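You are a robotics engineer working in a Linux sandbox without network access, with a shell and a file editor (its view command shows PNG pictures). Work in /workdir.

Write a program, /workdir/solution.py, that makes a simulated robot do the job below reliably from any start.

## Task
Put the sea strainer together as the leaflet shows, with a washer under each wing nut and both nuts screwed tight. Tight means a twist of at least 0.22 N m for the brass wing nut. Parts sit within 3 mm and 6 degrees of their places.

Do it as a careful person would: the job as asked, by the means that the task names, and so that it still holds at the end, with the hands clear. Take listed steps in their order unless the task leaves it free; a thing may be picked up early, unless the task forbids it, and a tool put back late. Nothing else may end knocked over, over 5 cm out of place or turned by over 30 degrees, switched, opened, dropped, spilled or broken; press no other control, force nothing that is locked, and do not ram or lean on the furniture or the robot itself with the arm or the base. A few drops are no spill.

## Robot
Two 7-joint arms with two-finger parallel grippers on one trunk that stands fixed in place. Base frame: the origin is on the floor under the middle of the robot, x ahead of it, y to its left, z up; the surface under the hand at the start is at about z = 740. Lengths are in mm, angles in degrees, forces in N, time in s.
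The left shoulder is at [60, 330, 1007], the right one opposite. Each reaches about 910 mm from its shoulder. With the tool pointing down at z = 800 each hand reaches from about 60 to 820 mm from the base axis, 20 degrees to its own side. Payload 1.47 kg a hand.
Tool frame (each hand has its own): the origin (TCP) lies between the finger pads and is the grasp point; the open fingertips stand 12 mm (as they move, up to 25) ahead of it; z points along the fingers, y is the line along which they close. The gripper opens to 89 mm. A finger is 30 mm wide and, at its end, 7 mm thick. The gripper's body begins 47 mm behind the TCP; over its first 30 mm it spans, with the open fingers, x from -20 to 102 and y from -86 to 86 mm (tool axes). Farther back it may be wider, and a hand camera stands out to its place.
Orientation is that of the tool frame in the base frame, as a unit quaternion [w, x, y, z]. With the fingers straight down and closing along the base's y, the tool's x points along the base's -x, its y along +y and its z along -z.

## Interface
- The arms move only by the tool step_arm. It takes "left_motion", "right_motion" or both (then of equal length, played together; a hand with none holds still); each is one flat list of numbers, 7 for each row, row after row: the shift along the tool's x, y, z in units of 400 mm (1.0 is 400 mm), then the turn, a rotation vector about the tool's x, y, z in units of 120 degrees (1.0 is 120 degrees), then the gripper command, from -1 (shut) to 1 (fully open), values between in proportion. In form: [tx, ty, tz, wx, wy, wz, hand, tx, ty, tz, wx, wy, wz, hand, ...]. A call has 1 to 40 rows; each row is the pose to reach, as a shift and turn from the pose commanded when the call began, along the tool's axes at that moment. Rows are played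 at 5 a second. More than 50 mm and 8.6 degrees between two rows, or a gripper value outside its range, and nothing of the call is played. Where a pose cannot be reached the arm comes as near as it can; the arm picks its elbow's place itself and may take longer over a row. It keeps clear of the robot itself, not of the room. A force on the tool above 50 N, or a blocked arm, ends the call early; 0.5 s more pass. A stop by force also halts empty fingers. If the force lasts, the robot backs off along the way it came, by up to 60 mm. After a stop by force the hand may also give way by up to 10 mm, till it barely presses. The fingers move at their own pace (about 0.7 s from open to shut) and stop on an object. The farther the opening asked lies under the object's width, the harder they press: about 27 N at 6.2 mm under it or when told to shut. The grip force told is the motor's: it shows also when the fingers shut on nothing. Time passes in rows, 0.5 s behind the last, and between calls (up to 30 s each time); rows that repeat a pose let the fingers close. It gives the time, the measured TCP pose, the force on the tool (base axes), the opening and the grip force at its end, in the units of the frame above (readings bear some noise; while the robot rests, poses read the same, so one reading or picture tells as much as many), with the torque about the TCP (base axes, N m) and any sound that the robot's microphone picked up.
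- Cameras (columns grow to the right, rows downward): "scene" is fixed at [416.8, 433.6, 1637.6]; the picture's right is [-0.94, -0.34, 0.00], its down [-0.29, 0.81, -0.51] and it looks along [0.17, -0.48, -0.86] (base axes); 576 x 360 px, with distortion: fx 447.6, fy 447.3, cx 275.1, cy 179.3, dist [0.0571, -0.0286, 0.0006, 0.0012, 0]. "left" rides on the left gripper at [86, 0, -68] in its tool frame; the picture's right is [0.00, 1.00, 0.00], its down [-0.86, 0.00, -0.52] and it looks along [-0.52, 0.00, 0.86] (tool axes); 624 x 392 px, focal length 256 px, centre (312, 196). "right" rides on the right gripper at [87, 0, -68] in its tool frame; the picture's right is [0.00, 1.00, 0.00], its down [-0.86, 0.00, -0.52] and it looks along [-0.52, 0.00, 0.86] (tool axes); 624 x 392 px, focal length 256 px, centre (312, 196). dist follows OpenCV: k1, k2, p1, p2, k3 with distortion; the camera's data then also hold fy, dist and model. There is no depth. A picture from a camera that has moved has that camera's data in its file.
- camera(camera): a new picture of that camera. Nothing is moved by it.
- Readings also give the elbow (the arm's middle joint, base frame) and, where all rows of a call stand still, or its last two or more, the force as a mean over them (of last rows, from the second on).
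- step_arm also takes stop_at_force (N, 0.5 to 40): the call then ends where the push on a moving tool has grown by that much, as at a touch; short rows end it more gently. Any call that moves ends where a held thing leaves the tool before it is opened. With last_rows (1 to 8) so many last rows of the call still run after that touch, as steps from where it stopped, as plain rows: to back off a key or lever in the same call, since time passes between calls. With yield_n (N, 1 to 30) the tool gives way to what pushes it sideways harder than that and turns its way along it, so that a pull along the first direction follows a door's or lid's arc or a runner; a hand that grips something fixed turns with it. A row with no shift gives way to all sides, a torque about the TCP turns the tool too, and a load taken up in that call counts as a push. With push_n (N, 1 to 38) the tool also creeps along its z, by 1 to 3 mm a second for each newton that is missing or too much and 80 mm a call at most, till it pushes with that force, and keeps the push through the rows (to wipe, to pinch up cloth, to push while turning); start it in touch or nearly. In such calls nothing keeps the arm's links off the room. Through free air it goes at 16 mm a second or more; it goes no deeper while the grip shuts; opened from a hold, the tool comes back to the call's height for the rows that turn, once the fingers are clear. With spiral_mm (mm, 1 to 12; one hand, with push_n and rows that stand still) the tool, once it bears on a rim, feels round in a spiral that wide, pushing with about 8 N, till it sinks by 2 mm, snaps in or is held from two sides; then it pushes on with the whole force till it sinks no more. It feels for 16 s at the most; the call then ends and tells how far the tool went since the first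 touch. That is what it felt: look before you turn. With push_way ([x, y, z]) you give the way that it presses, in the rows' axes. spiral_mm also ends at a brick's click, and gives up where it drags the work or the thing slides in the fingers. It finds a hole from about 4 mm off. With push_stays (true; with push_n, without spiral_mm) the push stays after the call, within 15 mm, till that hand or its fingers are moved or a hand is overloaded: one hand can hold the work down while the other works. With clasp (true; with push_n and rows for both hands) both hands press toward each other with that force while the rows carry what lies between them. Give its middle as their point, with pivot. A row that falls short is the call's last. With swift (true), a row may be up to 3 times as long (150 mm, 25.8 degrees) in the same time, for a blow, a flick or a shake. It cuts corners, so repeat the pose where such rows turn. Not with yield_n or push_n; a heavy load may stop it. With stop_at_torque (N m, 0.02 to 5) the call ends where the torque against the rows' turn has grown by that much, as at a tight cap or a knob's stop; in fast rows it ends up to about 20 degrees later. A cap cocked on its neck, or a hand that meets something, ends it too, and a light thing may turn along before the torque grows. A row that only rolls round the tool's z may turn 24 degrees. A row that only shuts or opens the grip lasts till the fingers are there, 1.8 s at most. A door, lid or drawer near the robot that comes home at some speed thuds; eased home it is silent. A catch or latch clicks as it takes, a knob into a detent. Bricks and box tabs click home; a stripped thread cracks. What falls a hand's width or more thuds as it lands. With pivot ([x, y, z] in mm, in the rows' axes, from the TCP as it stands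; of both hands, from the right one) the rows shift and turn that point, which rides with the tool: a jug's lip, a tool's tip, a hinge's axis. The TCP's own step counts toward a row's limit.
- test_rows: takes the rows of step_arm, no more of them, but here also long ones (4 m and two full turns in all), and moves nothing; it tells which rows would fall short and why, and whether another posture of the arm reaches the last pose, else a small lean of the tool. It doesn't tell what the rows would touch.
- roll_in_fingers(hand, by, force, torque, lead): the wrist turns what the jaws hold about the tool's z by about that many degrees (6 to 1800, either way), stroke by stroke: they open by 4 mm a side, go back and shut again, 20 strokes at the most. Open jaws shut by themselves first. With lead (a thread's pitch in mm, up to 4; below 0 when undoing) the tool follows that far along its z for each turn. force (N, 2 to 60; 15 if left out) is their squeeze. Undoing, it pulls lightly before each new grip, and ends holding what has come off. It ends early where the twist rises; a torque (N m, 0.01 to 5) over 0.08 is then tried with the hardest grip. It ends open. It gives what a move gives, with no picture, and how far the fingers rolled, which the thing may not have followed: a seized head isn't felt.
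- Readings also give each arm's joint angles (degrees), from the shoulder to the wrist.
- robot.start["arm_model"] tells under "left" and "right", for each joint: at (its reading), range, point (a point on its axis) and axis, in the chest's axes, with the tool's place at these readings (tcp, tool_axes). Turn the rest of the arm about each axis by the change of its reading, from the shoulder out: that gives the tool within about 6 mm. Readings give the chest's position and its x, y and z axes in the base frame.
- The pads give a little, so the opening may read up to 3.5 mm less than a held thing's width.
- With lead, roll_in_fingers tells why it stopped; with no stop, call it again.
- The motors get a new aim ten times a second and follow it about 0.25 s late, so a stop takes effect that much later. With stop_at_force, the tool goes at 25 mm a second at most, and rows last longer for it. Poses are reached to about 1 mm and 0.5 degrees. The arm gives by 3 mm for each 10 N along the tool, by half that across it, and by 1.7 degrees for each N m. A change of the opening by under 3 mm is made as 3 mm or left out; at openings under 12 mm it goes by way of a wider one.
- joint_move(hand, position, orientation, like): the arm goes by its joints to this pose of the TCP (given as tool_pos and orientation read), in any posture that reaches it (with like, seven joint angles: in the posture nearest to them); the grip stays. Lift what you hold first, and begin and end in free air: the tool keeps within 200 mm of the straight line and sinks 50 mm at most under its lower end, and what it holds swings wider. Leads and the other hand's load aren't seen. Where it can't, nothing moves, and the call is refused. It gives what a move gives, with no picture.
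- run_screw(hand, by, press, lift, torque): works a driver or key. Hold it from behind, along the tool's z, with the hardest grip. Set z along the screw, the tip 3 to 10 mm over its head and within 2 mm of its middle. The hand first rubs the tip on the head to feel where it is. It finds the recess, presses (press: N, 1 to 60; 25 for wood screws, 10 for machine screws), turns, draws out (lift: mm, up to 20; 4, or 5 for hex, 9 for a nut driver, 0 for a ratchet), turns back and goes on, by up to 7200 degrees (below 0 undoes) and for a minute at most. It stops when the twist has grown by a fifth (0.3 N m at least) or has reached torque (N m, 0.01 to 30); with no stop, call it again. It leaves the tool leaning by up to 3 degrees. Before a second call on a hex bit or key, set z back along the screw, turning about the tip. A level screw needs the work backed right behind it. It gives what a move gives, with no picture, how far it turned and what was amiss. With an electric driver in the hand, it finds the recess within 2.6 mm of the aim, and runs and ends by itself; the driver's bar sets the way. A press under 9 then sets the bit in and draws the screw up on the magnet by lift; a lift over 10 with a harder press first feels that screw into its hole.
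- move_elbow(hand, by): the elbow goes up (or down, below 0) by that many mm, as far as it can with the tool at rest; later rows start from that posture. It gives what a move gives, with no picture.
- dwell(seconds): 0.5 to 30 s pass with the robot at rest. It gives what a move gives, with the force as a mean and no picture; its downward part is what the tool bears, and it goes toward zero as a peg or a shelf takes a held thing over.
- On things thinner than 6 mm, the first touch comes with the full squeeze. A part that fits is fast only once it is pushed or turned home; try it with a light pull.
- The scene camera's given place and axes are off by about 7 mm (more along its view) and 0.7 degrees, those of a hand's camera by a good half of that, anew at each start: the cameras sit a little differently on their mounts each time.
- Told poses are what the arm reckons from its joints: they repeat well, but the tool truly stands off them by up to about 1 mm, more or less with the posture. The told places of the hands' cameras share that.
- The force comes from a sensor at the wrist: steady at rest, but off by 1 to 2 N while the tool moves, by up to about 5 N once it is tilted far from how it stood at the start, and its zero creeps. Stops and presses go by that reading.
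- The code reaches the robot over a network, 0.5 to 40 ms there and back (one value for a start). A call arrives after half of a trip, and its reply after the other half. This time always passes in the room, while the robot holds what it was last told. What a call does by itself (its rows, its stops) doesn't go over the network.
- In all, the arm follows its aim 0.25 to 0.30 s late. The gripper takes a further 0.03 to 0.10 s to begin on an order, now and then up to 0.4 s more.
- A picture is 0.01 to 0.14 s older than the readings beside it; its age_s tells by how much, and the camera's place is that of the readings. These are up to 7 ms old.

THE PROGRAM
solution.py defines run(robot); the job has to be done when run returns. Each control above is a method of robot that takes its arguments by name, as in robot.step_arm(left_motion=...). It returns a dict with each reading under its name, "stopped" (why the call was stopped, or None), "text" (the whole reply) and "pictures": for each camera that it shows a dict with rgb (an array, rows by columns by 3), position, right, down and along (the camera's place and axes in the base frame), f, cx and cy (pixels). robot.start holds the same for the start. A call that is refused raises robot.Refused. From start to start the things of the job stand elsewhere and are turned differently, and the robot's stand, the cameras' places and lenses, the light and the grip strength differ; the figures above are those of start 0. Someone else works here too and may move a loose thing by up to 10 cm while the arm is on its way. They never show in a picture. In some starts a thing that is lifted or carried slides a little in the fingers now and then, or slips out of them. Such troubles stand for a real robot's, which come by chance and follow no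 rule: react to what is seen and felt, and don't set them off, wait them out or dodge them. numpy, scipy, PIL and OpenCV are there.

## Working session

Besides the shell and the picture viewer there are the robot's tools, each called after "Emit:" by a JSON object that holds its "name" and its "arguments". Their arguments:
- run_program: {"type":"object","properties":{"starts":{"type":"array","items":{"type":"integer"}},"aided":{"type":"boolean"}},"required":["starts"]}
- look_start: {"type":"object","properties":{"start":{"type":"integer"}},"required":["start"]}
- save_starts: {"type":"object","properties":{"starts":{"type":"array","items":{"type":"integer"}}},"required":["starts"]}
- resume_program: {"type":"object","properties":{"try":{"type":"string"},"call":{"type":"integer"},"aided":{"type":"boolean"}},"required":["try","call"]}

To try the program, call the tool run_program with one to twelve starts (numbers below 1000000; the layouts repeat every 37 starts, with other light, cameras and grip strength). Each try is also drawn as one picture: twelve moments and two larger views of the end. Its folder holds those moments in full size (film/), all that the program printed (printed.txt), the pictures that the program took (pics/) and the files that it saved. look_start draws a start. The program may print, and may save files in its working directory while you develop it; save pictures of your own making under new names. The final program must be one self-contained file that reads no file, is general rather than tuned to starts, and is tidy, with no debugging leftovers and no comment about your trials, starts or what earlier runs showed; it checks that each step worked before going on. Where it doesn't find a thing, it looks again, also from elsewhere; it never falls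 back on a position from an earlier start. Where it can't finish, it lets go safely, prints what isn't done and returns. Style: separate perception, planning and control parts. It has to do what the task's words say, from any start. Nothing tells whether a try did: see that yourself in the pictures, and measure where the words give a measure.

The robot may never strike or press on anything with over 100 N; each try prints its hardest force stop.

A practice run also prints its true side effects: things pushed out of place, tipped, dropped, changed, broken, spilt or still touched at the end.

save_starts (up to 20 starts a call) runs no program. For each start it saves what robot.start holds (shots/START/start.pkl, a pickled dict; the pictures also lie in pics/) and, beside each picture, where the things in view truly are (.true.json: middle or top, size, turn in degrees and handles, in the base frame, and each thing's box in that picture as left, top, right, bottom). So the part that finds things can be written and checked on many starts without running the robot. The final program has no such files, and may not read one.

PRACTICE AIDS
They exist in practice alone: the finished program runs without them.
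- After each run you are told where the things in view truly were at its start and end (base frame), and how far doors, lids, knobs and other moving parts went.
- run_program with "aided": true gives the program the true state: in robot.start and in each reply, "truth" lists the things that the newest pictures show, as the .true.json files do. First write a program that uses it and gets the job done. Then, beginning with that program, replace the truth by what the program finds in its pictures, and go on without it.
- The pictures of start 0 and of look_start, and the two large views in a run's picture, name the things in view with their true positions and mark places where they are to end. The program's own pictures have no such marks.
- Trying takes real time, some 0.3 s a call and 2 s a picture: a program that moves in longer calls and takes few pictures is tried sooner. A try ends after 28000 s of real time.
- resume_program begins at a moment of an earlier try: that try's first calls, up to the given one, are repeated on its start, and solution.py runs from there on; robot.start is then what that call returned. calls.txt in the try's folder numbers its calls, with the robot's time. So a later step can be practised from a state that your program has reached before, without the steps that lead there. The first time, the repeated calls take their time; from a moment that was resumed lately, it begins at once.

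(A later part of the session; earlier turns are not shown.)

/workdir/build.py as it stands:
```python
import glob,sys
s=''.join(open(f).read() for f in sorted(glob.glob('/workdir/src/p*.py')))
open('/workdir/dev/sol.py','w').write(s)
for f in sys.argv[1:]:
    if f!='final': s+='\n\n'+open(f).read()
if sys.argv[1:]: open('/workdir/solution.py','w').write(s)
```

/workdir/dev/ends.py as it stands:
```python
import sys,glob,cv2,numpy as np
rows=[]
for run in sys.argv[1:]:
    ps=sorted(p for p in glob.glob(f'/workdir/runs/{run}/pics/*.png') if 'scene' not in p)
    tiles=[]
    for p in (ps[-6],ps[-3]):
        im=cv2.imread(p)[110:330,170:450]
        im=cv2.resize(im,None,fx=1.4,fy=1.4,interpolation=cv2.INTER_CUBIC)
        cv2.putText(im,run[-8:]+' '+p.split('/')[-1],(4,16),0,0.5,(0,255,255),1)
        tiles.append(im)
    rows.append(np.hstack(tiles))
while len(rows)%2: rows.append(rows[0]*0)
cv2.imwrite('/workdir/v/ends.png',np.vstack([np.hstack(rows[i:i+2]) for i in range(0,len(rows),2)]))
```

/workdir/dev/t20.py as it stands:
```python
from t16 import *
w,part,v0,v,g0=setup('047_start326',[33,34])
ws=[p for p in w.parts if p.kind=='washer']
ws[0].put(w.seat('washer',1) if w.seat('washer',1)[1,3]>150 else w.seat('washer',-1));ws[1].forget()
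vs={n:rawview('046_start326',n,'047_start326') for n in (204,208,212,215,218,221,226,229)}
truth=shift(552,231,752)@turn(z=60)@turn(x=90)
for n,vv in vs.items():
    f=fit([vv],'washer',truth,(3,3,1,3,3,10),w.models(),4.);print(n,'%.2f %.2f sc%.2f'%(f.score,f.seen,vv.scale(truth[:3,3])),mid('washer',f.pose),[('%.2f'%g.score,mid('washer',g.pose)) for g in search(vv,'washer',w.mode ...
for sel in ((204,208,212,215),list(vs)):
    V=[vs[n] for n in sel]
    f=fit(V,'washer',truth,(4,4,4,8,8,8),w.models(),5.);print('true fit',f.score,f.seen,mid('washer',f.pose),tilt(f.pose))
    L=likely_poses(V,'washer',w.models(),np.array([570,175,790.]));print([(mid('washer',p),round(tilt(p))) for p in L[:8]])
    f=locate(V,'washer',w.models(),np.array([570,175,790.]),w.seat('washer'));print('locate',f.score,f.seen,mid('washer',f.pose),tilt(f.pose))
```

```bash
cd /workdir && sed -n 1,330p src/p3_plan.py
```

```text
# ======================================================================================
# Planning: reach, room, grips and ways
# ======================================================================================

SIDE = {"left": 1.0, "right": -1.0}
SHOULDER = {hand: np.array([60.0, 330.0 * side, 1007.0]) for hand, side in SIDE.items()}
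UPPER_ARM, FOREARM, WRIST_OFFSET, WRIST_TO_TCP = 297.7, 351.1, 76.0, 246.8
FOREARM_CRANK = 12.8
LONGEST_STRETCH = UPPER_ARM + FOREARM - 5.0
ROLL_RANGE = (20.0, 335.0)
DOWN = pose(np.diag([-1.0, 1.0, -1.0]))
FULLY_OPEN = 89.0
HOVER_HEIGHT = STUD_TOP + 10.0
DRAG_LENGTH = 60.0
RELEASE_HEIGHT = {"seal": 4.0, "washer": 7.0, "nut": 6.0}
LEANS = (0, 8, -8, 16, -16, 25, -25, 35, -35)
STEEP_LEANS = LEANS + (45, -45, 55, -55)
RISKS = {0.0: 0, 2.5: 25, 7.0: 200}  # how far a hand may cut into the margins round obstacles, and at what cost

Plan = namedtuple("Plan", "hand part tool entry pinch seats cost")


@dataclass
class Pinch:
    """A way to take a part, in the part's own frame."""

    point: tuple  # lies between the pads
    across: np.ndarray  # the line along which they close
    depth: float  # how far the tips go past the point
    slack: float  # by how much they may stay short of that
    width: float  # the opening on the part
    opening: float  # the opening on the way to it
    may_seat: bool = True
    leans: tuple = LEANS  # about the closing line
    offset: float = 9.0  # how far the point may lie toward the lower edge of a leaning finger
    press: float = 0.0  # how hard the tips are pressed on what the part lies on
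    cost: float = 0.0


def wrist_of(hand, tools):
    """The wrist's centre for tool poses, when the arm is to be stretched least."""
    axis = tools[..., :3, 2]
    on_axis = tools[..., :3, 3] - WRIST_TO_TCP * axis
    back = SHOULDER[hand] - on_axis
    return on_axis + WRIST_OFFSET * unit(back - axis * (back * axis).sum(-1)[..., None])


def forearm_of(hand, wrist):
    """The way from the wrist to the elbow, when the elbow stands as high as it can."""
    back = SHOULDER[hand] - wrist
    stretch, back = norm(back)[..., None], unit(back)
    along = np.minimum((stretch ** 2 + FOREARM ** 2 - UPPER_ARM ** 2) / (2 * stretch), FOREARM)
    return back * along + unit(UP - back * back[..., 2:]) * np.sqrt(FOREARM ** 2 - along ** 2)


def outward(hand, tools):
    """The bearing of the wrist from the shoulder."""
    way = tools[..., :3, 3] - WRIST_TO_TCP * tools[..., :3, 2] - SHOULDER[hand]
    return np.degrees(np.arctan2(way[..., 1], way[..., 0]))


def heading_of(tools):
    """How far tools are turned about the upright, their lean left aside."""
    x, z = tools[..., :3, 0], tools[..., :3, 2]
    level = x + (x[..., 2] / (1 - z[..., 2]))[..., None] * (z - UP)
    return np.degrees(np.arctan2(-level[..., 1], -level[..., 0]))


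def roll_of(hand, tools):
    """The turn of the wrist's last joint; at 0 the camera stands toward the shoulder."""
    return (SIDE[hand] * (heading_of(tools) - outward(hand, tools)) + 10) % 360 - 10


def tool_pose(hand, point, roll, lean=0.0, back=0.0):
    """A tool that points at a point from some way back, leaning toward its shoulder."""
    way = bearing(np.asarray(point) - SHOULDER[hand])
    return shift(*point) @ turn(z=way) @ turn(y=-lean) @ turn(z=SIDE[hand] * roll) @ DOWN @ shift(z=-back)


def strain(hand, tools):
    """How awkward tool poses are for an arm; infinite where it cannot take them."""
    wrist = wrist_of(hand, tools)
    stretch, forearm = norm(wrist - SHOULDER[hand]), forearm_of(hand, wrist)
    way, axis, roll = np.radians(outward(hand, tools)), tools[..., :3, 2], roll_of(hand, tools)
    ahead = np.degrees(np.arctan2(axis[..., 0] * np.cos(way) + axis[..., 1] * np.sin(way), -axis[..., 2]))
    aside = np.degrees(np.arcsin(np.clip(abs(axis[..., 1] * np.cos(way) - axis[..., 0] * np.sin(way)), 0, 1)))
    bend = np.degrees(np.arccos(forearm[..., 2] / FOREARM)) - FOREARM_CRANK - ahead
    spare_roll = np.minimum(roll - ROLL_RANGE[0], ROLL_RANGE[1] - roll) - 0.8 * aside
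    across = np.maximum(-SIDE[hand] * np.degrees(way) - 50, 0)
    cost = (25 * ramp(stretch, LONGEST_STRETCH - 45, LONGEST_STRETCH) + 10 * ramp(-stretch, -300, -210)
            + 6 * ramp(-spare_roll, -25, 0) + 0.4 * np.maximum(aside - 20, 0) + 0.1 * np.maximum(-ahead - 15, 0)
            + np.maximum(18 - bend, 0) + across)
    possible = (stretch < LONGEST_STRETCH) & (stretch > 200) & (spare_roll > 0) & (across < 22) & (bend > -12)
    return np.where(possible, cost, np.inf)


def lean_of(tools):
    return np.degrees(np.arccos(np.clip(-tools[..., 2, 2], -1, 1)))


def box_points(boxes, spacing):
    """Points all over the faces of boxes."""
    clouds = []
    for ranges in boxes:
        axes = [np.linspace(a, b, int(np.ceil(abs(b - a) / spacing)) + 1) for a, b in ranges]
        grid = np.stack(np.meshgrid(*axes, indexing="ij"), -1)
        inner = np.zeros(grid.shape[:3], bool)
        inner[1:-1, 1:-1, 1:-1] = True
        clouds.append(grid[~inner])
    return np.vstack(clouds)


@functools.lru_cache(None)
def hand_points(gap):
    """Points on the fingertips, and on the rest of the hand."""
    boxes = finger_boxes(gap)
    return box_points(boxes[:2] + boxes[4:6], 6.0), box_points(boxes[2:4] + boxes[6:] + PALM_BOXES, 13.0)


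def load_points(kind, grip):
    """Points on a held part, in the tool's frame, and where it may swing to if it is held by its faces."""
    pads = (0, 0, 20.0)
    swings = (0, 30, -30, 60, -60) if abs(grip[1, 2]) > 0.7 else (0,)
    return np.vstack([apply(turn_about(pads, (0, angle, 0)) @ grip, SHAPES[kind].points) for angle in swings])


class Space:
    """The heights of all that a hand must keep clear of, as it stands now, and the room under overhangs."""

    CELL = GRID_CELL / 2

    def __init__(self, world, skip=None, tallest=Ground.TALLEST):
        bounds = world.ground.height
        unknown = np.where((bounds > Ground.LOW) & (bounds <= tallest), bounds, 0)
        self.arm_heights = self._finer(grow(unknown * world.ground.viewed, 12))
        unknown = self._finer(grow(unknown, 1))
        solids = [points[start:start + count] - TABLE_Z * UP for kind, place in world.models(skip)
                  for points in [apply(place, SHAPES[kind].points)]
                  for start, count in zip(SHAPES[kind].starts, SHAPES[kind].counts)]
        self.heights = np.maximum(self._raster(solids), unknown)
        self.near_heights, self.wide_heights = grow(self.heights, 1), grow(self.heights, 3)
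        standing = [points for points in solids if points[:, 2].min() < 14]
        self.floors = grow(np.maximum(self._raster(standing), unknown), 1)
        depths = [(0, 0, Ground.TALLEST) + points * (1, 1, -1) for points in solids if points[:, 2].min() >= 14]
        depths = grow(self._raster(depths), 3)
        self.ceilings = np.where(depths > 0, Ground.TALLEST - depths - 4, -np.inf)

    @staticmethod
    def _finer(image):
        return cv2.resize(image, None, fx=2, fy=2, interpolation=cv2.INTER_NEAREST)

    def _cells(self, points):
        return ((points[..., :2] - GRID_CORNER) / self.CELL - 0.5)[..., ::-1]

    def _raster(self, solids):
        heights = np.zeros(2 * np.array(GRID_SHAPE), np.float32)
        for points in sorted(solids, key=lambda points: points[:, 2].max()):
            fill_hull(heights, self._cells(points), points[:, 2].max())
        return heights

    def clearance(self, hand, tools, gap, load=None, snug=False, beneath=False):
        """How far each tool pose could sink before the hand, its arm or its load met something."""
        def carried(points):
            return points @ np.swapaxes(tools[..., :3, :3], -1, -2) + tools[..., None, :3, 3]

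        def over(heights, points, outside=Ground.TALLEST):
            cells, levels = self._cells(points), points[..., 2] - TABLE_Z
            heights = look_up(heights, cells, outside)
            if beneath:
                covered = levels < look_up(self.ceilings, cells, 0.0)
                heights = np.where(covered, look_up(self.floors, cells, 0.0), heights)
            return (levels - heights).min(-1)

        tips, rest = hand_points(round(gap))
        room = np.minimum(over(self.heights if snug else self.near_heights, carried(tips)),
                          over(self.near_heights if snug else self.wide_heights, carried(rest)) - 4)
        if load is not None:
            room = np.minimum(room, over(self.wide_heights, carried(load)))
        wrist = wrist_of(hand, tools)
        forearm = forearm_of(hand, wrist)
        links = np.concatenate([wrist[..., None, :] + forearm[..., None, :] * np.linspace(0, 0.8, 6)[:, None],
                                carried(np.array([(0, 0, -200.0), (0, 0, -260.0)]))], axis=-2)
        return np.minimum(room, over(self.arm_heights, links, 0.0) - 58)


def route(hand, start, start_roll, goal, space, gap, load=None, margin=18.0):
    """The legs of a way over all obstacles: straight up, across, straight down. None if there is none."""
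    ends = (start, goal)
    leans = [swing(-UP, tool[:3, 2]) for tool in ends]
    rolls = (start_roll, roll_of(hand, goal))
    headings = [outward(hand, tool) + SIDE[hand] * roll for tool, roll in zip(ends, rolls)]
    length = max(norm(goal[:3, 3] - start[:3, 3]), 1.5 * abs(headings[1] - headings[0]), 2 * norm(leans[1] - leans[0]))
    shares = np.linspace(0, 1, int(length / 10) + 2)

    def between(pair, share):
        return pair[0] + (pair[1] - pair[0]) * share

    tools = np.array([shift(*between((start[:3, 3], goal[:3, 3]), share)) @ turn(*between(leans, share))
                      @ turn(z=between(headings, share)) @ DOWN for share in shares])
    for _ in range(3):
        lifts = np.maximum(margin - space.clearance(hand, tools, gap, load), 0)
        lifts = (lifts - 12.0 * abs(np.subtract.outer(*[np.arange(len(tools))] * 2))).max(1)
        tools[:, 2, 3] += np.minimum(np.maximum.accumulate(lifts), np.maximum.accumulate(lifts[::-1])[::-1])
        way = wrist_of(hand, tools) - SHOULDER[hand]
        excess = norm(way[:, :2]) - np.sqrt(np.maximum((LONGEST_STRETCH + 3) ** 2 - way[:, 2] ** 2, 0))
        if excess.max() < 0.5:
            return [[tools[0]], list(tools[1:]), [goal]]
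        if excess[-1] > 3 or excess[0] > 8:
            return None
        tools[:, :2, 3] -= unit(way[:, :2]) * np.maximum(excess, 0)[:, None]
    return None


def way_out(world, hand, start, gap, part, load):
    """Legs that take a hand up and aside where it stands too near something tall to rise over it."""
    space = Space(world, part)
    risen = shift(z=max(10 - Space(world, part, 70.0).clearance(hand, start, gap, load), 0)) @ start
    if space.clearance(hand, risen, gap, load) > 0:
        return None
    for distance in (12, 25, 45, 70):
        tools = np.array([shift(*turn(z=angle)[:3, 0] * distance) @ risen for angle in range(0, 360, 30)])
        free = (space.clearance(hand, tools, gap, load) > 0) & np.isfinite(strain(hand, tools))
        if free.any():
            return [[risen], [shift(*unit((tools[free] - risen)[:, :3, 3].mean(0)) * (distance + 8)) @ risen]]
    return None


def roll_from(hand, point, side):
    """The roll at which a hand's camera stands on a given side of a point, told as a bearing."""
    return SIDE[hand] * (side + 180 - bearing(point - SHOULDER[hand])) % 360


def viewpoints(hand, point, distance, space, roll, aside=0.0):
    """Tool poses from which the hand's camera sees a point, the handiest and nearest to a roll first."""
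    rolls = np.clip(roll + np.arange(-300, 301, 30.0), ROLL_RANGE[0] + 12, ROLL_RANGE[1] - 12)
    options = [(turned, lean) for turned in np.unique(rolls) for lean in (0, 10, 20, 32, 45)]
    tools = np.array([tool_pose(hand, point, turned, lean, distance) @ shift(y=aside) for turned, lean in options])
    lifts = np.maximum(20 - space.clearance(hand, tools, FULLY_OPEN), 0)
    tools[:, 2, 3] += lifts
    costs = strain(hand, tools) + 0.25 * lifts + [0.6 * lean + 0.25 * abs(turned - roll) for turned, lean in options]
    return [(costs[i], tools[i]) for i in np.argsort(costs) if np.isfinite(costs[i])]


def pinches(kind, place):
    x, y, z = np.eye(3)
    compass = [turn(z=angle)[:3, 0] for angle in range(0, 360, 15)]
    upright, on_edge = tilt(place) < 35, abs(tilt(place) - 90) < 44
    level = compass[:12] if tilt(place) > 165 else [unit(np.cross(UP, place[2, :3]))]

    def by_faces(points, thickness, depth=9.0):
        return [Pinch(point, z, depth, 0.3 * depth + 1, thickness, thickness + 18, False, STEEP_LEANS, depth,
                      cost=18 - 2 * depth) for point in points if on_edge]

    if kind == "basket":
        anyhow = [Pinch((0, 0, high), way, 9.0, 6.0, width, opening, False, STEEP_LEANS, cost=cost)
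                  for high, width, opening, cost in ((30, 61.0, 89.0, 0), (77, 12.0, 40.0, 30)) for way in level]
        return [Pinch((0, 0, 78), x, 9.0, 6.0, 8.0, 32.0)] * (tilt(place) < 65) + anyhow * (not upright)
    if kind == "seal":
        crest = 41.8 * unit(place[2, :3] * (1, 1, 0)) + 1.8 * z
        by_crest = [Pinch(crest + far * level[0], np.cross(level[0], place[2, :3]), 2.0, 2.5, 4.0, 18.0, False, (0,),
                          cost=10 + 0.3 * abs(far))
                    for far in (0, 10, -10, 16, -16, 22, -22) if abs(tilt(place) - 90) < 20]
        return ([Pinch(40.5 * way + 1.8 * z, way, 2.4, 3.0, 10.5, 29.0) for way in compass]
                + by_faces([41.8 * way + 1.8 * z for way in compass], 4.0) + by_crest)
    if kind == "lid":
        if upright:
            return [Pinch((0, 0, 24), way, 8.0, 6.0, 50.0, 70.0) for way in compass[:12]]
        return ([Pinch((0, 0, 29), way, 9.0, 5.0, 48.0, 68.0, True, STEEP_LEANS, 0.0) for way in level]
                + [Pinch((0, 0, 3.5), way, 3.0, 2.5, 64.0, 84.0, False, STEEP_LEANS) for way in level]
                + by_faces([40 * way + 10 * z for way in compass], 6.0, 5.0))
    if kind == "yoke":
        depth, ends = 3.3 if tilt(place) < 20 else 7.0, (y, -y)
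        return ([Pinch(4 * z, turn(z=angle)[:3, 0], depth, 3.3, 70.0, 89.0, cost=abs(angle))
                 for angle in (0, 20, -20, 40, -40)]
                + [Pinch(52 * end + 4 * z, y, depth, 3.3, 56.0, 72.0, False, LEANS[:3], 0.0) for end in ends]
                + [Pinch(50 * end + 4 * z, x, depth, 3.3, 24.0, 44.0, False) for end in ends]
                + by_faces([far * end + 4 * z for end in ends for far in (40, 54, 68)]
                           + [30 * way + 4 * z for way in compass[::3]], 8.0))
    if kind == "washer":
        underside = (0, 0, 0.8 - 0.8 * np.sign(place[2, 2]))
        by_corner = [Pinch(underside, way, 0.0, 3.5, 22.3, 30.0, leans=(46, -46, 54, -54), offset=16.0, press=7.0)
                     for way in compass[:12]]
        by_pads = [Pinch((0, 0, 0.8), way, 4.6, 3.0, 23.5, 36.0, leans=(0,)) for way in compass[:12]]
        return by_corner + by_pads * bool(place[2, 3] > TABLE_Z + 4.5)
    return nut_pinches(place, compass[:12])


def nut_pinches(place, compass):
    """The boss of a standing nut, the wing tips of a lying one, and any way at all for a nut that is hemmed in."""
    x, y, z = np.eye(3)
    if tilt(place) < 35:
        found = [Pinch((0, 0, 6), y, 3.5, 2.5, 17.5, 34.0)]
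    else:
        found = [Pinch((0, 0, 17), unit(x - place[2, :3] * place[2, 0]), 7.0, 5.0, 38.6, 54.0, False, STEEP_LEANS)]
    for way in compass:
        across = place[:3, :3].T @ turn(z=bearing(place[:3, 0]))[:3, :3] @ way
        along = (SHAPES["nut"].points - 11 * z) @ across
        middle = 11 * z + across * (along.max() + along.min()) / 2
        found.append(Pinch(middle, across, 7.0, 5.0, np.ptp(along), np.ptp(along) + 13, False, STEEP_LEANS, 4.0,
                           cost=90 + 40 * abs(way[0])))
    return found


def grips(kind, place):
    """Tool poses that pinch a part, leaning about the closing line by several angles, with their pinches."""
    floor = {"lid": 14.0, "washer": -5.0, "seal": -0.7}.get(kind, 0.0) if tilt(place) < 35 else -100.0
    for pinch in pinches(kind, place):
        across, point = place[:3, :3] @ pinch.across, apply(place, pinch.point)
        down = -place[:3, 2] if tilt(place) < 25 else -UP
        down = unit(down - across * np.dot(down, across))
        if abs(across[2]) > (0.42 if tilt(place) < 25 else 0.7):
            continue
        tip = tip_reach(pinch.width)
        corners = np.array([(x, y * (pinch.width / 2 + 4), tip) for x in (15, -15) for y in (1, -1)])
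        for way, lean in itertools.product((across, -across), pinch.leans):
            tool = pose(np.c_[np.cross(way, down), way, down], point) @ turn(y=lean)
            tool = tool @ shift(x=np.clip(0.45 * lean, -pinch.offset, pinch.offset), z=pinch.depth - tip)
            lowest = apply(tool, corners)
            sunk = max(floor - apply(inverse(place), lowest)[:, 2].min(), TABLE_Z - lowest[:, 2].min(), 0)
            tool = shift(z=sunk) @ tool
            if kind == "nut" or tilt(place) < 25 or not in_its_own_way(kind, place, tool, pinch.opening):
                yield tool, pinch


def in_its_own_way(kind, place, tool, opening):
    """Whether the open hand would meet the very part that it comes down to take."""
    points = apply(place, np.vstack([SHAPES[kind].points, SHAPES[kind].cloud]))
    points = apply(inverse(tool), points - np.multiply.outer((0, 8, 16, 28, 40), UP)[:, None]).reshape(-1, 1, 3)
```

```bash
cd /workdir && sed -n 330,572p src/p3_plan.py; python dev/ends.py 045_start314 045_start315 045_start316 045_start317 045_start318 045_start319 045_start320 046_start327
```

```text
    points = apply(inverse(tool), points - np.multiply.outer((0, 8, 16, 28, 40), UP)[:, None]).reshape(-1, 1, 3)
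    boxes = np.sort(finger_boxes(opening) + PALM_BOXES)
    return bool(((points > boxes[..., 0]) & (points < boxes[..., 1])).all(-1).any())


def unhooking(world, part):
    """The moves that free a ring from the lug it hangs on; a single null move for any other part."""
    x, y, z = apply(inverse(world.body), part.middle)
    moves, out = [np.eye(4)], np.sign(y) * world.body[:3, 1]
    if part.kind not in ("seal", "yoke") or tilt(part.pose) < 45 or norm((x, abs(y) - 62, z - 52)) > 30:
        return moves
    if part.kind == "seal":
        return moves + [shift(*out * far + UP * (STUD_TOP - 26 - z)) for far in (0, 10, 20, 30, 40)]
    pivot, short = apply(world.body, (0, np.sign(y) * 55, 83)), 42 - bearing((83 - z, abs(y) - 55))
    return moves + [shift(z=4) @ turn_about(pivot, np.cross(out, UP) * angle) for angle in np.arange(0, short + 3, 3.0)]


def seat_tools(world, kind, stud, grip, hand):
    """The tool poses that put a held part on its seat, in every way that it may sit, and their costs."""
    seat = world.seat(kind, stud)
    yaws = (0, 180) if kind in ("basket", "yoke") else range(0, 360, 15)
    leans = (0, 2, 4, 6, 8) if stud else (0,)
    way = turn(z=bearing(seat[:3, 3] - SHOULDER[hand]) + 90)[:3, 0]
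    options = list(itertools.product(leans, yaws))
    places = np.array([turn_about(seat[:3, 3], -lean * way) @ seat @ turn(z=yaw) for lean, yaw in options])
    tools = shift(z=RELEASE_HEIGHT.get(kind, 0.0)) @ places @ inverse(grip)
    hover = shift(z=HOVER_HEIGHT - SEAT_HEIGHT[kind] - RELEASE_HEIGHT.get(kind, 0.0))
    costs = np.maximum(strain(hand, tools), strain(hand, hover @ tools)) + [12.0 * lean for lean, _ in options]
    if kind == "nut":
        costs += 0.2 * np.maximum(abs(roll_of(hand, tools) - stroke_rolls(hand)[0]) - 20, 0)
    if kind == "washer":
        costs += 25 * abs(tools[:, :3, 1] @ seat[:3, 1])
    return tools, costs


def stroke_rolls(hand):
    """The rolls between which a hand turns a nut clockwise by half a turn."""
    return (75.0, 255.0) if hand == "right" else (275.0, 95.0)


def best_seat_tool(world, space, kind, stud, grip, gap, hand, extra=lambda tools: 0.0):
    tools, costs = seat_tools(world, kind, stud, grip, hand)
    costs = costs + extra(tools)
    order = [i for i in np.argsort(costs)[:24] if np.isfinite(costs[i])]
    if order:
        for i, room in zip(order, space.clearance(hand, tools[order], gap, snug=True)):
            if room > -3.0:
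                return tools[i], costs[i]
    return None, np.inf


def righting_limit(kind, grip):
    """How far the hand can lean over to stand a held part up; its camera is in the way on one side."""
    down = -grip[:3, 2]
    if abs(down[1]) > 0.6:
        return 0.0 if kind == "nut" else 45.0
    return 58.0 if down[0] < 0 else 34.0


def shortfall(kind, grip):
    """By how much a held part falls short of upright when the hand leans over as far as it can."""
    return max(np.degrees(np.arccos(np.clip(-grip[2, 2], -1, 1))) - righting_limit(kind, grip), 0.0)


def entry_to(space, hand, part, tool, opening, risk):
    """From where a hand that comes straight down gets to a grip: the grip itself, or beside an overhang; or None."""
    sideways = part.kind in ("nut", "washer") and part.middle[2] < TABLE_Z + 25 and lean_of(tool) > 20
    snug, least = risk > 0, -max(risk, 2.5)
    if space.clearance(hand, tool, opening, snug=snug, beneath=sideways) < least:
        return None
    if not sideways:
        return tool
    way = unit(-tool[:3, 2] * (1, 1, 0)) + 0.3 * UP
    load = apply(inverse(tool) @ part.pose, SHAPES[part.kind].points[::3])
    for back in range(0, 90, 8):
        entry = shift(*way * back) @ tool
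        if back and space.clearance(hand, entry, opening, snug=snug, beneath=True) < least:
            break
        if space.clearance(hand, entry, opening, load, snug) > least - 2.5:
            return entry
    return None


def jams(space, hand, tool, pinch, moves, risk):
    """Whether the fingers would catch something else while they close, or in the moves that follow."""
    closing = [(tool, gap) for gap in np.arange(pinch.width, pinch.opening, 4.0)]
    return any(np.min(space.clearance(hand, tools, gap, snug=True, beneath=True)) < -max(risk, 2.5)
               for tools, gap in closing + [(np.array(moves) @ tool, pinch.width)])


def grip_costs(world, part, options):
    """How poor grips are, whichever hand takes them."""
    tools = np.array([tool for tool, _ in options])
    standing = tilt(part.pose) < 35
    askew = np.degrees(np.arccos(np.clip(-tools[:, :3, 2] @ (part.pose[:3, 2] if standing else UP), -1, 1)))
    costs = (0.5 if standing else 0.15) * askew + 0.1 * lean_of(tools) + [pinch.cost for _, pinch in options]
    if part.kind == "seal" and standing:
        heights = np.array([apply(part.pose, pinch.point)[2] for _, pinch in options])
        costs += 12 * np.maximum(heights.max() - heights - 1.5, 0) + 5 * askew * (heights < TABLE_Z + 4.5)
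    if part.kind == "washer":
        by_pads = 60 * abs(tools[:, :3, 1] @ world.body[:3, 0]) + 25 * len(part.failed_grips)
        costs = np.where([pinch.press > 0 for _, pinch in options], 70 + 2 * abs(lean_of(tools) - 54), costs + by_pads)
    for failed in part.failed_grips:
        costs += 30 * (norm(tools[:, :3, 3] - failed[:3, 3]) < 12) * (abs(tools[:, :3, 1] @ failed[:3, 1]) > 0.93)
    return costs


def plans(world, part, stud, hand_cost):
    """Ways to take a part, the best first; hand_cost rates tool poses by how far a hand has to go."""
    kind, space = part.kind, Space(world, part)
    options = list(grips(kind, part.pose))
    if not options:
        return []
    tools, base = np.array([tool for tool, _ in options]), grip_costs(world, part, options)
    freeing = unhooking(world, part)
    freed, ranked = shift(z=45) @ freeing[-1], []
    for hand in HANDS:
        costs = base + np.maximum(strain(hand, tools), strain(hand, freed @ tools)) + hand_cost(hand, tools)
        ranked += [(costs[i], hand, i) for i in np.flatnonzero(np.isfinite(costs))]
    found = []
    for cost, hand, i in sorted(ranked):
        if len(found) >= 4 and cost > sorted(plan.cost for plan in found)[1]:
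            break
        tool, pinch = options[i]
        for risk in RISKS:
            pinch = replace(pinch, opening=min(pinch.opening, pinch.width + 9)) if risk else pinch
            entry = entry_to(space, hand, part, tool, pinch.opening, risk)
            if entry is not None and not (world.by_body(part.middle) and jams(space, hand, tool, pinch, freeing, risk)):
                break
        else:
            continue
        grip, seat_cost = inverse(tool) @ part.pose, np.inf
        if pinch.may_seat:
            seat_cost = best_seat_tool(world, space, kind, stud, grip, pinch.width + 10, hand)[1]
        seats = bool(np.isfinite(seat_cost))
        short = shortfall(kind, grip)
        detour = 90 + 20 * (tilt(part.pose) < 35 and not pinch.may_seat) + 0.8 * short + 60 * (short > 33)
        detour += 100 * (kind == "washer" and not pinch.press)
        cost += RISKS[risk] + 0.5 * norm(entry[:3, 3] - tool[:3, 3]) + (min(seat_cost, 89) if seats else detour)
        found.append(Plan(hand, part, tool, entry, pinch, seats, cost))
    return sorted(found, key=lambda plan: plan.cost)


def seating_hand(world, kind, stud):
    """The hand that is nearer to a part's seat."""
    return min(HANDS, key=lambda hand: norm(world.seat(kind, stud)[:3, 3] - SHOULDER[hand]))


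def bare_room(world, space):
    """How far the bench top is bare and smooth round each cell of the ground."""
    busy = ~world.ground.smooth | (space.heights[::2, ::2] > 0)
    return cv2.distanceTransform(1 - cv2.medianBlur(busy.view(np.uint8), 3), cv2.DIST_L2, 5) * GRID_CELL


def free_spots(world, space, part, hand, next_hand):
    """Bare places on the bench for a held part, handy for this hand and for the one that takes it next."""
    room = bare_room(world, space)[::4, ::4] - SHAPES[part.kind].radius
    spots = world.ground.cells[::4, ::4]
    costs = 0.8 * np.maximum(50 - room, 0) + 0.04 * norm(spots - part.middle[:2])
    for user in (hand, next_hand):
        costs += 0.25 * np.maximum(abs(norm(spots - SHOULDER[user][:2]) - 530) - 90, 0)
    costs[room < 8] = np.inf
    chosen = []
    while len(chosen) < 14 and np.isfinite(costs.min()):
        best = np.unravel_index(costs.argmin(), costs.shape)
        chosen.append((costs[best], spots[best]))
        costs[norm(spots - spots[best]) < 45] = np.inf
    return chosen


def set_down_tools(world, part, stud, grip, gap, hand):
    """Tool poses that stand a held part on a free spot as upright as can be, the best first."""
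    kind, space = part.kind, Space(world, part)
    next_hand = seating_hand(world, kind, stud)
    load = apply(grip, SHAPES[kind].points)
    lowest = np.vstack([load, box_points(finger_boxes(gap)[::4], 40.0)])
    righting = swing(UP, -grip[:3, 2])
    full = norm(righting)
    limit = min(full, righting_limit(kind, grip))
    leans = [full] if full < 20 else [lean for lean in (full, 58.0, 52.0, 45.0, 34.0, 20.0, 0.0) if lean <= limit]
    tools, costs = [], []
    for lean, yaw in itertools.product(leans, range(0, 360, 20)):
        attitude = turn(z=yaw) @ DOWN @ turn(*(-unit(righting) * lean))
        place = attitude @ grip
        height = TABLE_Z - apply(attitude, lowest)[:, 2].min()
        cost = 0.9 * (full - lean) + 0.1 * lean + 40 * (full - lean > 33)
        if kind == "yoke":
            cost += 15 * abs(place[:3, 1] @ world.body[:3, 0])
        tools.append(shift(*-apply(place, SHAPES[kind].middle)[:2], height) @ attitude)
        costs.append(cost)
    ranked = []
    for spot_cost, spot in free_spots(world, space, part, hand, next_hand):
        there = shift(*spot) @ np.array(tools)
        total = spot_cost + np.array(costs) + np.maximum(strain(hand, there), strain(hand, shift(z=60) @ there))
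        ranked += [(total[i], there[i]) for i in np.flatnonzero(np.isfinite(total))]
    ranked.sort(key=lambda entry: entry[0])
    return (tool for _, tool in ranked if space.clearance(hand, tool, min(gap + 16, FULLY_OPEN)) > -2.5)


def nudge_tools(hand, seal, way):
    """Tool poses that set the shut fingertips on a seal's edge on one side, the handiest first."""
    tips = seal[:3, 3] + 45.0 * way + (0, 0, 5.0)
    tools = np.array([tool_pose(hand, tips, roll, lean, tip_reach(0.0)) for roll in range(30, 331, 10)
                      for lean in (0, 8, 16, 24)])
    costs = strain(hand, shift(z=15) @ tools) + 2 * lean_of(tools) + 60 * abs(tools[:, :3, 0] @ way)
    return [tools[i] for i in np.argsort(costs)[:4] if np.isfinite(costs[i])]


def drags(world, part):
    """Ways to draw a small part into the open under the shut fingertips, as (hand, tool, way), the best first."""
    space, tips, found = Space(world, part), hand_points(0)[0], []
    room, shares = bare_room(world, space), np.linspace(0, 1, 7)
    crown = np.array([*part.middle[:2], apply(part.pose, SHAPES[part.kind].points)[:, 2].max()])
    for side, lean, roll in itertools.product(range(0, 360, 15), (20, 30, 42), range(0, 360, 90)):
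        way, attitude = turn(z=side)[:3, 0], turn(z=side) @ turn(y=lean) @ DOWN @ turn(z=roll)
        edge = apply(attitude, tips)
        edge = edge[edge[:, 2] < edge[:, 2].min() + 0.1].mean(0)
        steps = np.outer(shares, DRAG_LENGTH * way)
        tools = np.array([shift(*crown + 5 * way - edge + step) @ attitude for step in steps])
        cells = ((crown + steps)[:, :2] - GRID_CORNER) / GRID_CELL - 0.5
        cramped = np.maximum(45 - look_up(room, cells[:, ::-1], 0.0), 0) @ shares
        for hand in HANDS:
            cost = cramped + strain(hand, shift(z=15) @ tools).max()
            if np.isfinite(cost) and space.clearance(hand, tools, 0.0, snug=True).min() > -2.5:
                found.append((cost, hand, tools[0], steps[-1]))
    return [entry[1:] for entry in sorted(found, key=lambda entry: entry[0])]


def starting_turn(hand, tool, nut, most):
    """Rows that turn a held nut clockwise about its stud, as far as the arm can follow."""
    rows = np.array([turn_about(nut[:3, 3], (0, 0, -angle)) @ tool for angle in np.arange(0, max(most, 1), 8.0)])
    possible = np.logical_and.accumulate(np.isfinite(strain(hand, rows)))
    return [tool] + list(rows[possible])


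def fork_tool(hand, nut, roll):
    """The tool over a nut, its tips beside the wings, with the least lean that lets the arm reach; or None."""
    tips = nut[:3, 3] + (0, 0, 14.0)
    for lean in np.arange(0, 12.1, 1.0):
        tool = tool_pose(hand, tips, roll, lean, tip_reach(13.0))
        if np.isfinite(strain(hand, shift(z=14) @ tool)):
            return tool
    return None
```

View /workdir/v/ends.png

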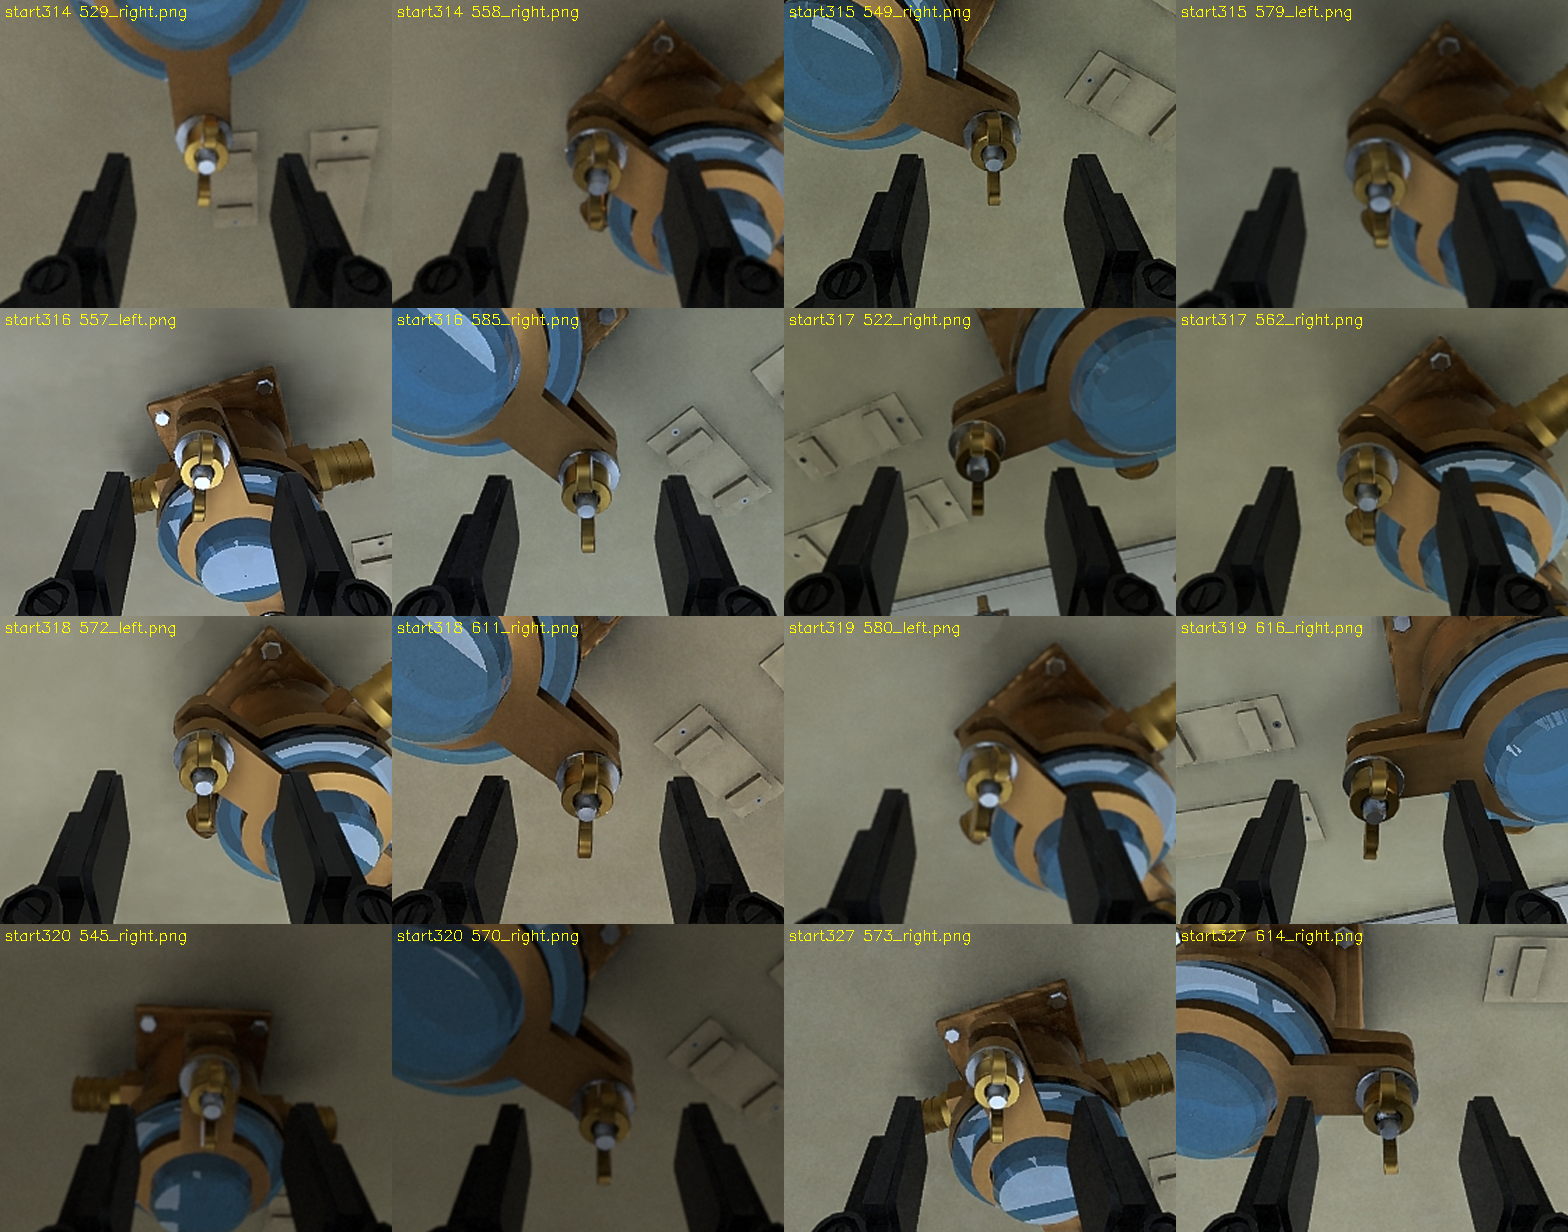

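```bash
cd /workdir && python build.py && cd dev && cat t16.py | head -40; time python t20.py; cat ../runs/046_start326/printed.txt; cat ../runs/046_start326/calls.txt | sed -n 170,235p | cut -c1-150
```

```text
from ut import *
cases=pickle.load(open('wcases.pkl','rb'))
def setup(run,held):
    v0=loadview(run,held[0]);v=loadview(run,held[-1]);g0=v0.d['load'][1]
    w=World();M=v.d['before'];w.body=M[0][1];free=list(w.parts)
    for k,P in M[1:]:
        p=next(p for p in free if p.kind==k);free.remove(p);p.put(P)
    part=max((p for p in w.parts if p.kind=='washer' and p.pose is not None),key=lambda p:-norm(p.middle-(v0.tool@g0)[:3,3]))
    return w,part,v0,v,g0
if __name__=='__main__':
  ims=[]
  for tag in sys.argv[1:]:
    r,i=tag.split(':');run,held,wd=[c for c in cases if c[0]==r][int(i)]
    w,part,v0,v,g0=setup(run,held)
    for vv in (v0,v):
        f=w.in_hand(part,vv,vv.d['load'][1]);c=vv.project(mid('washer',f.pose));S=5
        A=np.array([[S,0,200-S*c[0]],[0,S,200-S*c[1]]])
        im=cv2.warpAffine(np.clip(255*(vv.rgb[...,::-1]/255)**.7,0,255).astype(np.uint8),A,(400,400),flags=cv2.INTER_CUBIC)
        m=match(vv,'washer',f.pose,w.models(part),2.5)
        for p,q in zip(vv.project(apply(f.pose,m.points)),m.pixels):
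            cv2.circle(im,tuple(int(x) for x in A@[*p,1]),1,(0,0,255),-1);cv2.circle(im,tuple(int(x) for x in A@[*q,1]),1,(0,255,0),-1)
        cv2.putText(im,f'{run} v{vv.n}',(4,16),0,.5,(0,255,255),1);ims.append(im)
  sheet(ims,4)
204 0.80 1.00 sc1.07 [551.3 228.6 752.1] [('0.90', array([552.8, 231.4, 752.3])), ('0.12', array([918.8,  69.5, 752.2]))]
208 0.79 1.00 sc0.92 [551. 230. 752.] [('0.83', array([551.3, 230.6, 751.8]))]
212 0.19 1.00 sc0.91 [553.  230.9 752. ] []
215 0.87 1.00 sc1.07 [553.  231.3 752.1] [('0.85', array([553. , 231.3, 752.3])), ('0.39', array([ 875.5, -161.1,  752.3])), ('0.12', array([926.9,  78.1, 752.2]))]
218 0.43 0.99 sc1.23 [552.9 231.2 751.9] []
221 0.67 0.96 sc1.35 [551.7 228.3 752. ] [('0.62', array([949. ,  90.8, 740.5])), ('0.55', array([550.8, 229.2, 751.6])), ('0.47', array([ 922.4, -160.7,  740.5])), ('0.45', array([ 927.1, -129.2,  749.9])), ('0.00', array([ 290.7, -576.8,  752. ]))]
226 0.77 1.00 sc0.91 [551.7 230.  751.9] [('0.74', array([551.8, 230.6, 751.8])), ('0.72', array([889.9, -94. , 751.8]))]
229 0.15 0.37 sc0.86 [552.6 229.8 751.9] []
true fit 0.5901551618277323 1.0 [551.3 228.7 753.9] 87.85352178089914
[(array([537.5,  95.1, 751.1]), 78), (array([537.5,  94.4, 751.3]), 105), (array([538.7,  98.9, 754.7]), 61), (array([538. ,  98.3, 753.6]), 62), (array([538.5,  97.3, 752.5]), 96), (array([538.4,  97.6, 753.2]), 66), (array([538.9,  99. , 755.8]), 74), (array([538.7,  99.2, 757.3]), 74)]
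locate 0.0 0.0 [570.4 111.  839.8] 0.05237039996564476
true fit 0.5872802859706945 1.0 [552.7 231.1 751.3] 87.34273314534897
[(array([527.7, 115.3, 820.6]), 103), (array([527.1, 114.1, 821.7]), 101), (array([527.9, 116.5, 820. ]), 77), (array([527.4, 111.7, 820.1]), 77), (array([527.1, 114.8, 821.1]), 77), (array([526.9, 109.5, 821.7]), 78), (array([526.5, 109.9, 823. ]), 100), (array([528.6, 119.7, 819.7]), 77)]
locate 0.5366416592763678 0.45236607723846106 [527.1 108.1 819.3] 75.19058843988981
Trying again: the left arm fell short of its pose.
Trying again: the left arm fell short of its pose.
Stopped: no washer was found.
Not done: the nut is not in its place; the nut is not in its place; the washer is not in its place; a wing nut is not tight; a wing nut is not tight.
170 245.1 s step_arm
171 246.3 s step_arm
172 247.2 s step_arm
173 248.6 s step_arm
174 248.6 s camera
175 248.7 s test_rows
176 249.7 s step_arm
177 249.7 s camera
178 249.8 s test_rows
179 254.4 s step_arm
180 256.7 s step_arm
181 256.8 s camera
182 256.8 s test_rows
183 260.4 s step_arm
184 260.4 s camera
185 260.8 s test_rows
186 264.6 s step_arm
187 264.6 s camera
188 265.1 s test_rows
189 267.0 s step_arm
190 267.0 s camera
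191 267.1 s test_rows
192 269.7 s step_arm
193 269.7 s camera
194 270.1 s test_rows
195 274.7 s step_arm
196 277.8 s step_arm
197 277.9 s camera
198 277.9 s test_rows
199 280.9 s step_arm
200 280.9 s camera
201 282.8 s test_rows
202 286.2 s step_arm
203 286.2 s camera
204 286.3 s test_rows
205 288.1 s step_arm
206 288.1 s camera
207 288.5 s test_rows
208 291.2 s step_arm
209 291.3 s camera
210 291.4 s test_rows
211 295.5 s step_arm
212 295.5 s test_rows
213 300.1 s step_arm
214 303.3 s step_arm
215 303.3 s camera
216 303.4 s test_rows
217 305.1 s step_arm
218 305.1 s camera
219 305.6 s test_rows
220 307.7 s step_arm
221 307.7 s camera
222 307.8 s test_rows
223 309.8 s step_arm
224 309.8 s camera
225 309.9 s test_rows
226 312.2 s step_arm
227 312.2 s camera
228 312.3 s test_rows
229 315.3 s step_arm
230 315.3 s camera
231 315.4 s test_rows
232 318.2 s step_arm
233 318.2 s test_rows
234 321.4 s step_arm
235 321.4 s camera
real	0m3.941s
user	0m4.577s
sys	0m0.148s
```

```bash
cd /workdir && ls dev; for r in runs/04[7-9]* runs/05*; do echo "== $r"; ls $r | grep -v pkl | tr '\n' ' '; head -5 $r/log.txt | cut -c1-200; done; ls -t dev/*.py | head -12
```

```text
_res.py
ba.py
brief.sh
ctl.py
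dims.py
dims2.py
drop.py
drop_b.py
drop_seal.py
e1.py
e10.py
e11.py
e2.py
e3.py
e4.py
e5.py
e6.py
e7.py
e8.py
e9.py
ed.py
ends.py
g0.py
g1.py
g2.py
hook.py
inside.py
lay.py
lf.py
mkres.py
mont.py
show.py
sol.py
sol_old.py
stats.py
t1.py
t10.py
t11.py
t12.py
t13.py
t14.py
t15.py
t16.py
t17.py
t18.py
t19.py
t2.py
t20.py
t21.py
t3.py
t4.py
t5.py
t6.py
t7.py
t8.py
t9.py
tiny.sh
ut.py
wcases.pkl
x1.py
x2.py
x3.py
xlib.py
== runs/047_start326
calls.txt film film.png ground.npz joints.txt log.txt pics printed.txt solution.py [3]   untwist right [ 25.4 -52.6 -28.5 134.7 -22.3  93.8 -91.8] -> [ -19.6  -43.2   -1.9  136.1   -1.5   87.  -118.5]
[32] leaflet [796.  24.] 3.0
[32] body [570.5 111.1 740. ] 0.03 [(array([-4.8,  0.2,  5.3]), [-0.02, -0.1, -0.05]), (array([1.4, 0.4, 4. ]), [0.06, -0.29, -0.52])]
[32]    yoke 0.88 [ 702.1 -128.1  749.2] tl3 | err[ 1.1  0.9 -0.8] tl4 dyaw1.1
[32]    lid 0.95 [706.  156.4 757.6] tl0 | err[ 1.   1.4 -0.4] tl0
== runs/048_start326
calls.txt film film.png pics printed.txt solution.py == runs/049_start326
calls.txt film film.png pics printed.txt solution.py == runs/050_start326
calls.txt film film.png pics printed.txt solution.py == runs/051_start326
calls.txt film film.png pics printed.txt solution.py == runs/052_start326
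calls.txt film film.png pics printed.txt solution.py == runs/053_start326
calls.txt film film.png printed.txt solution.py dev/sol.py
dev/t21.py
dev/t20.py
dev/t19.py
dev/ut.py
dev/t18.py
dev/t17.py
dev/t16.py
dev/t15.py
dev/mont.py
dev/inside.py
dev/ends.pyhead: cannot open 'runs/048_start326/log.txt' for reading: No such file or directory
head: cannot open 'runs/049_start326/log.txt' for reading: No such file or directory
head: cannot open 'runs/050_start326/log.txt' for reading: No such file or directory
head: cannot open 'runs/051_start326/log.txt' for reading: No such file or directory
head: cannot open 'runs/052_start326/log.txt' for reading: No such file or directory
head: cannot open 'runs/053_start326/log.txt' for reading: No such file or directory
```

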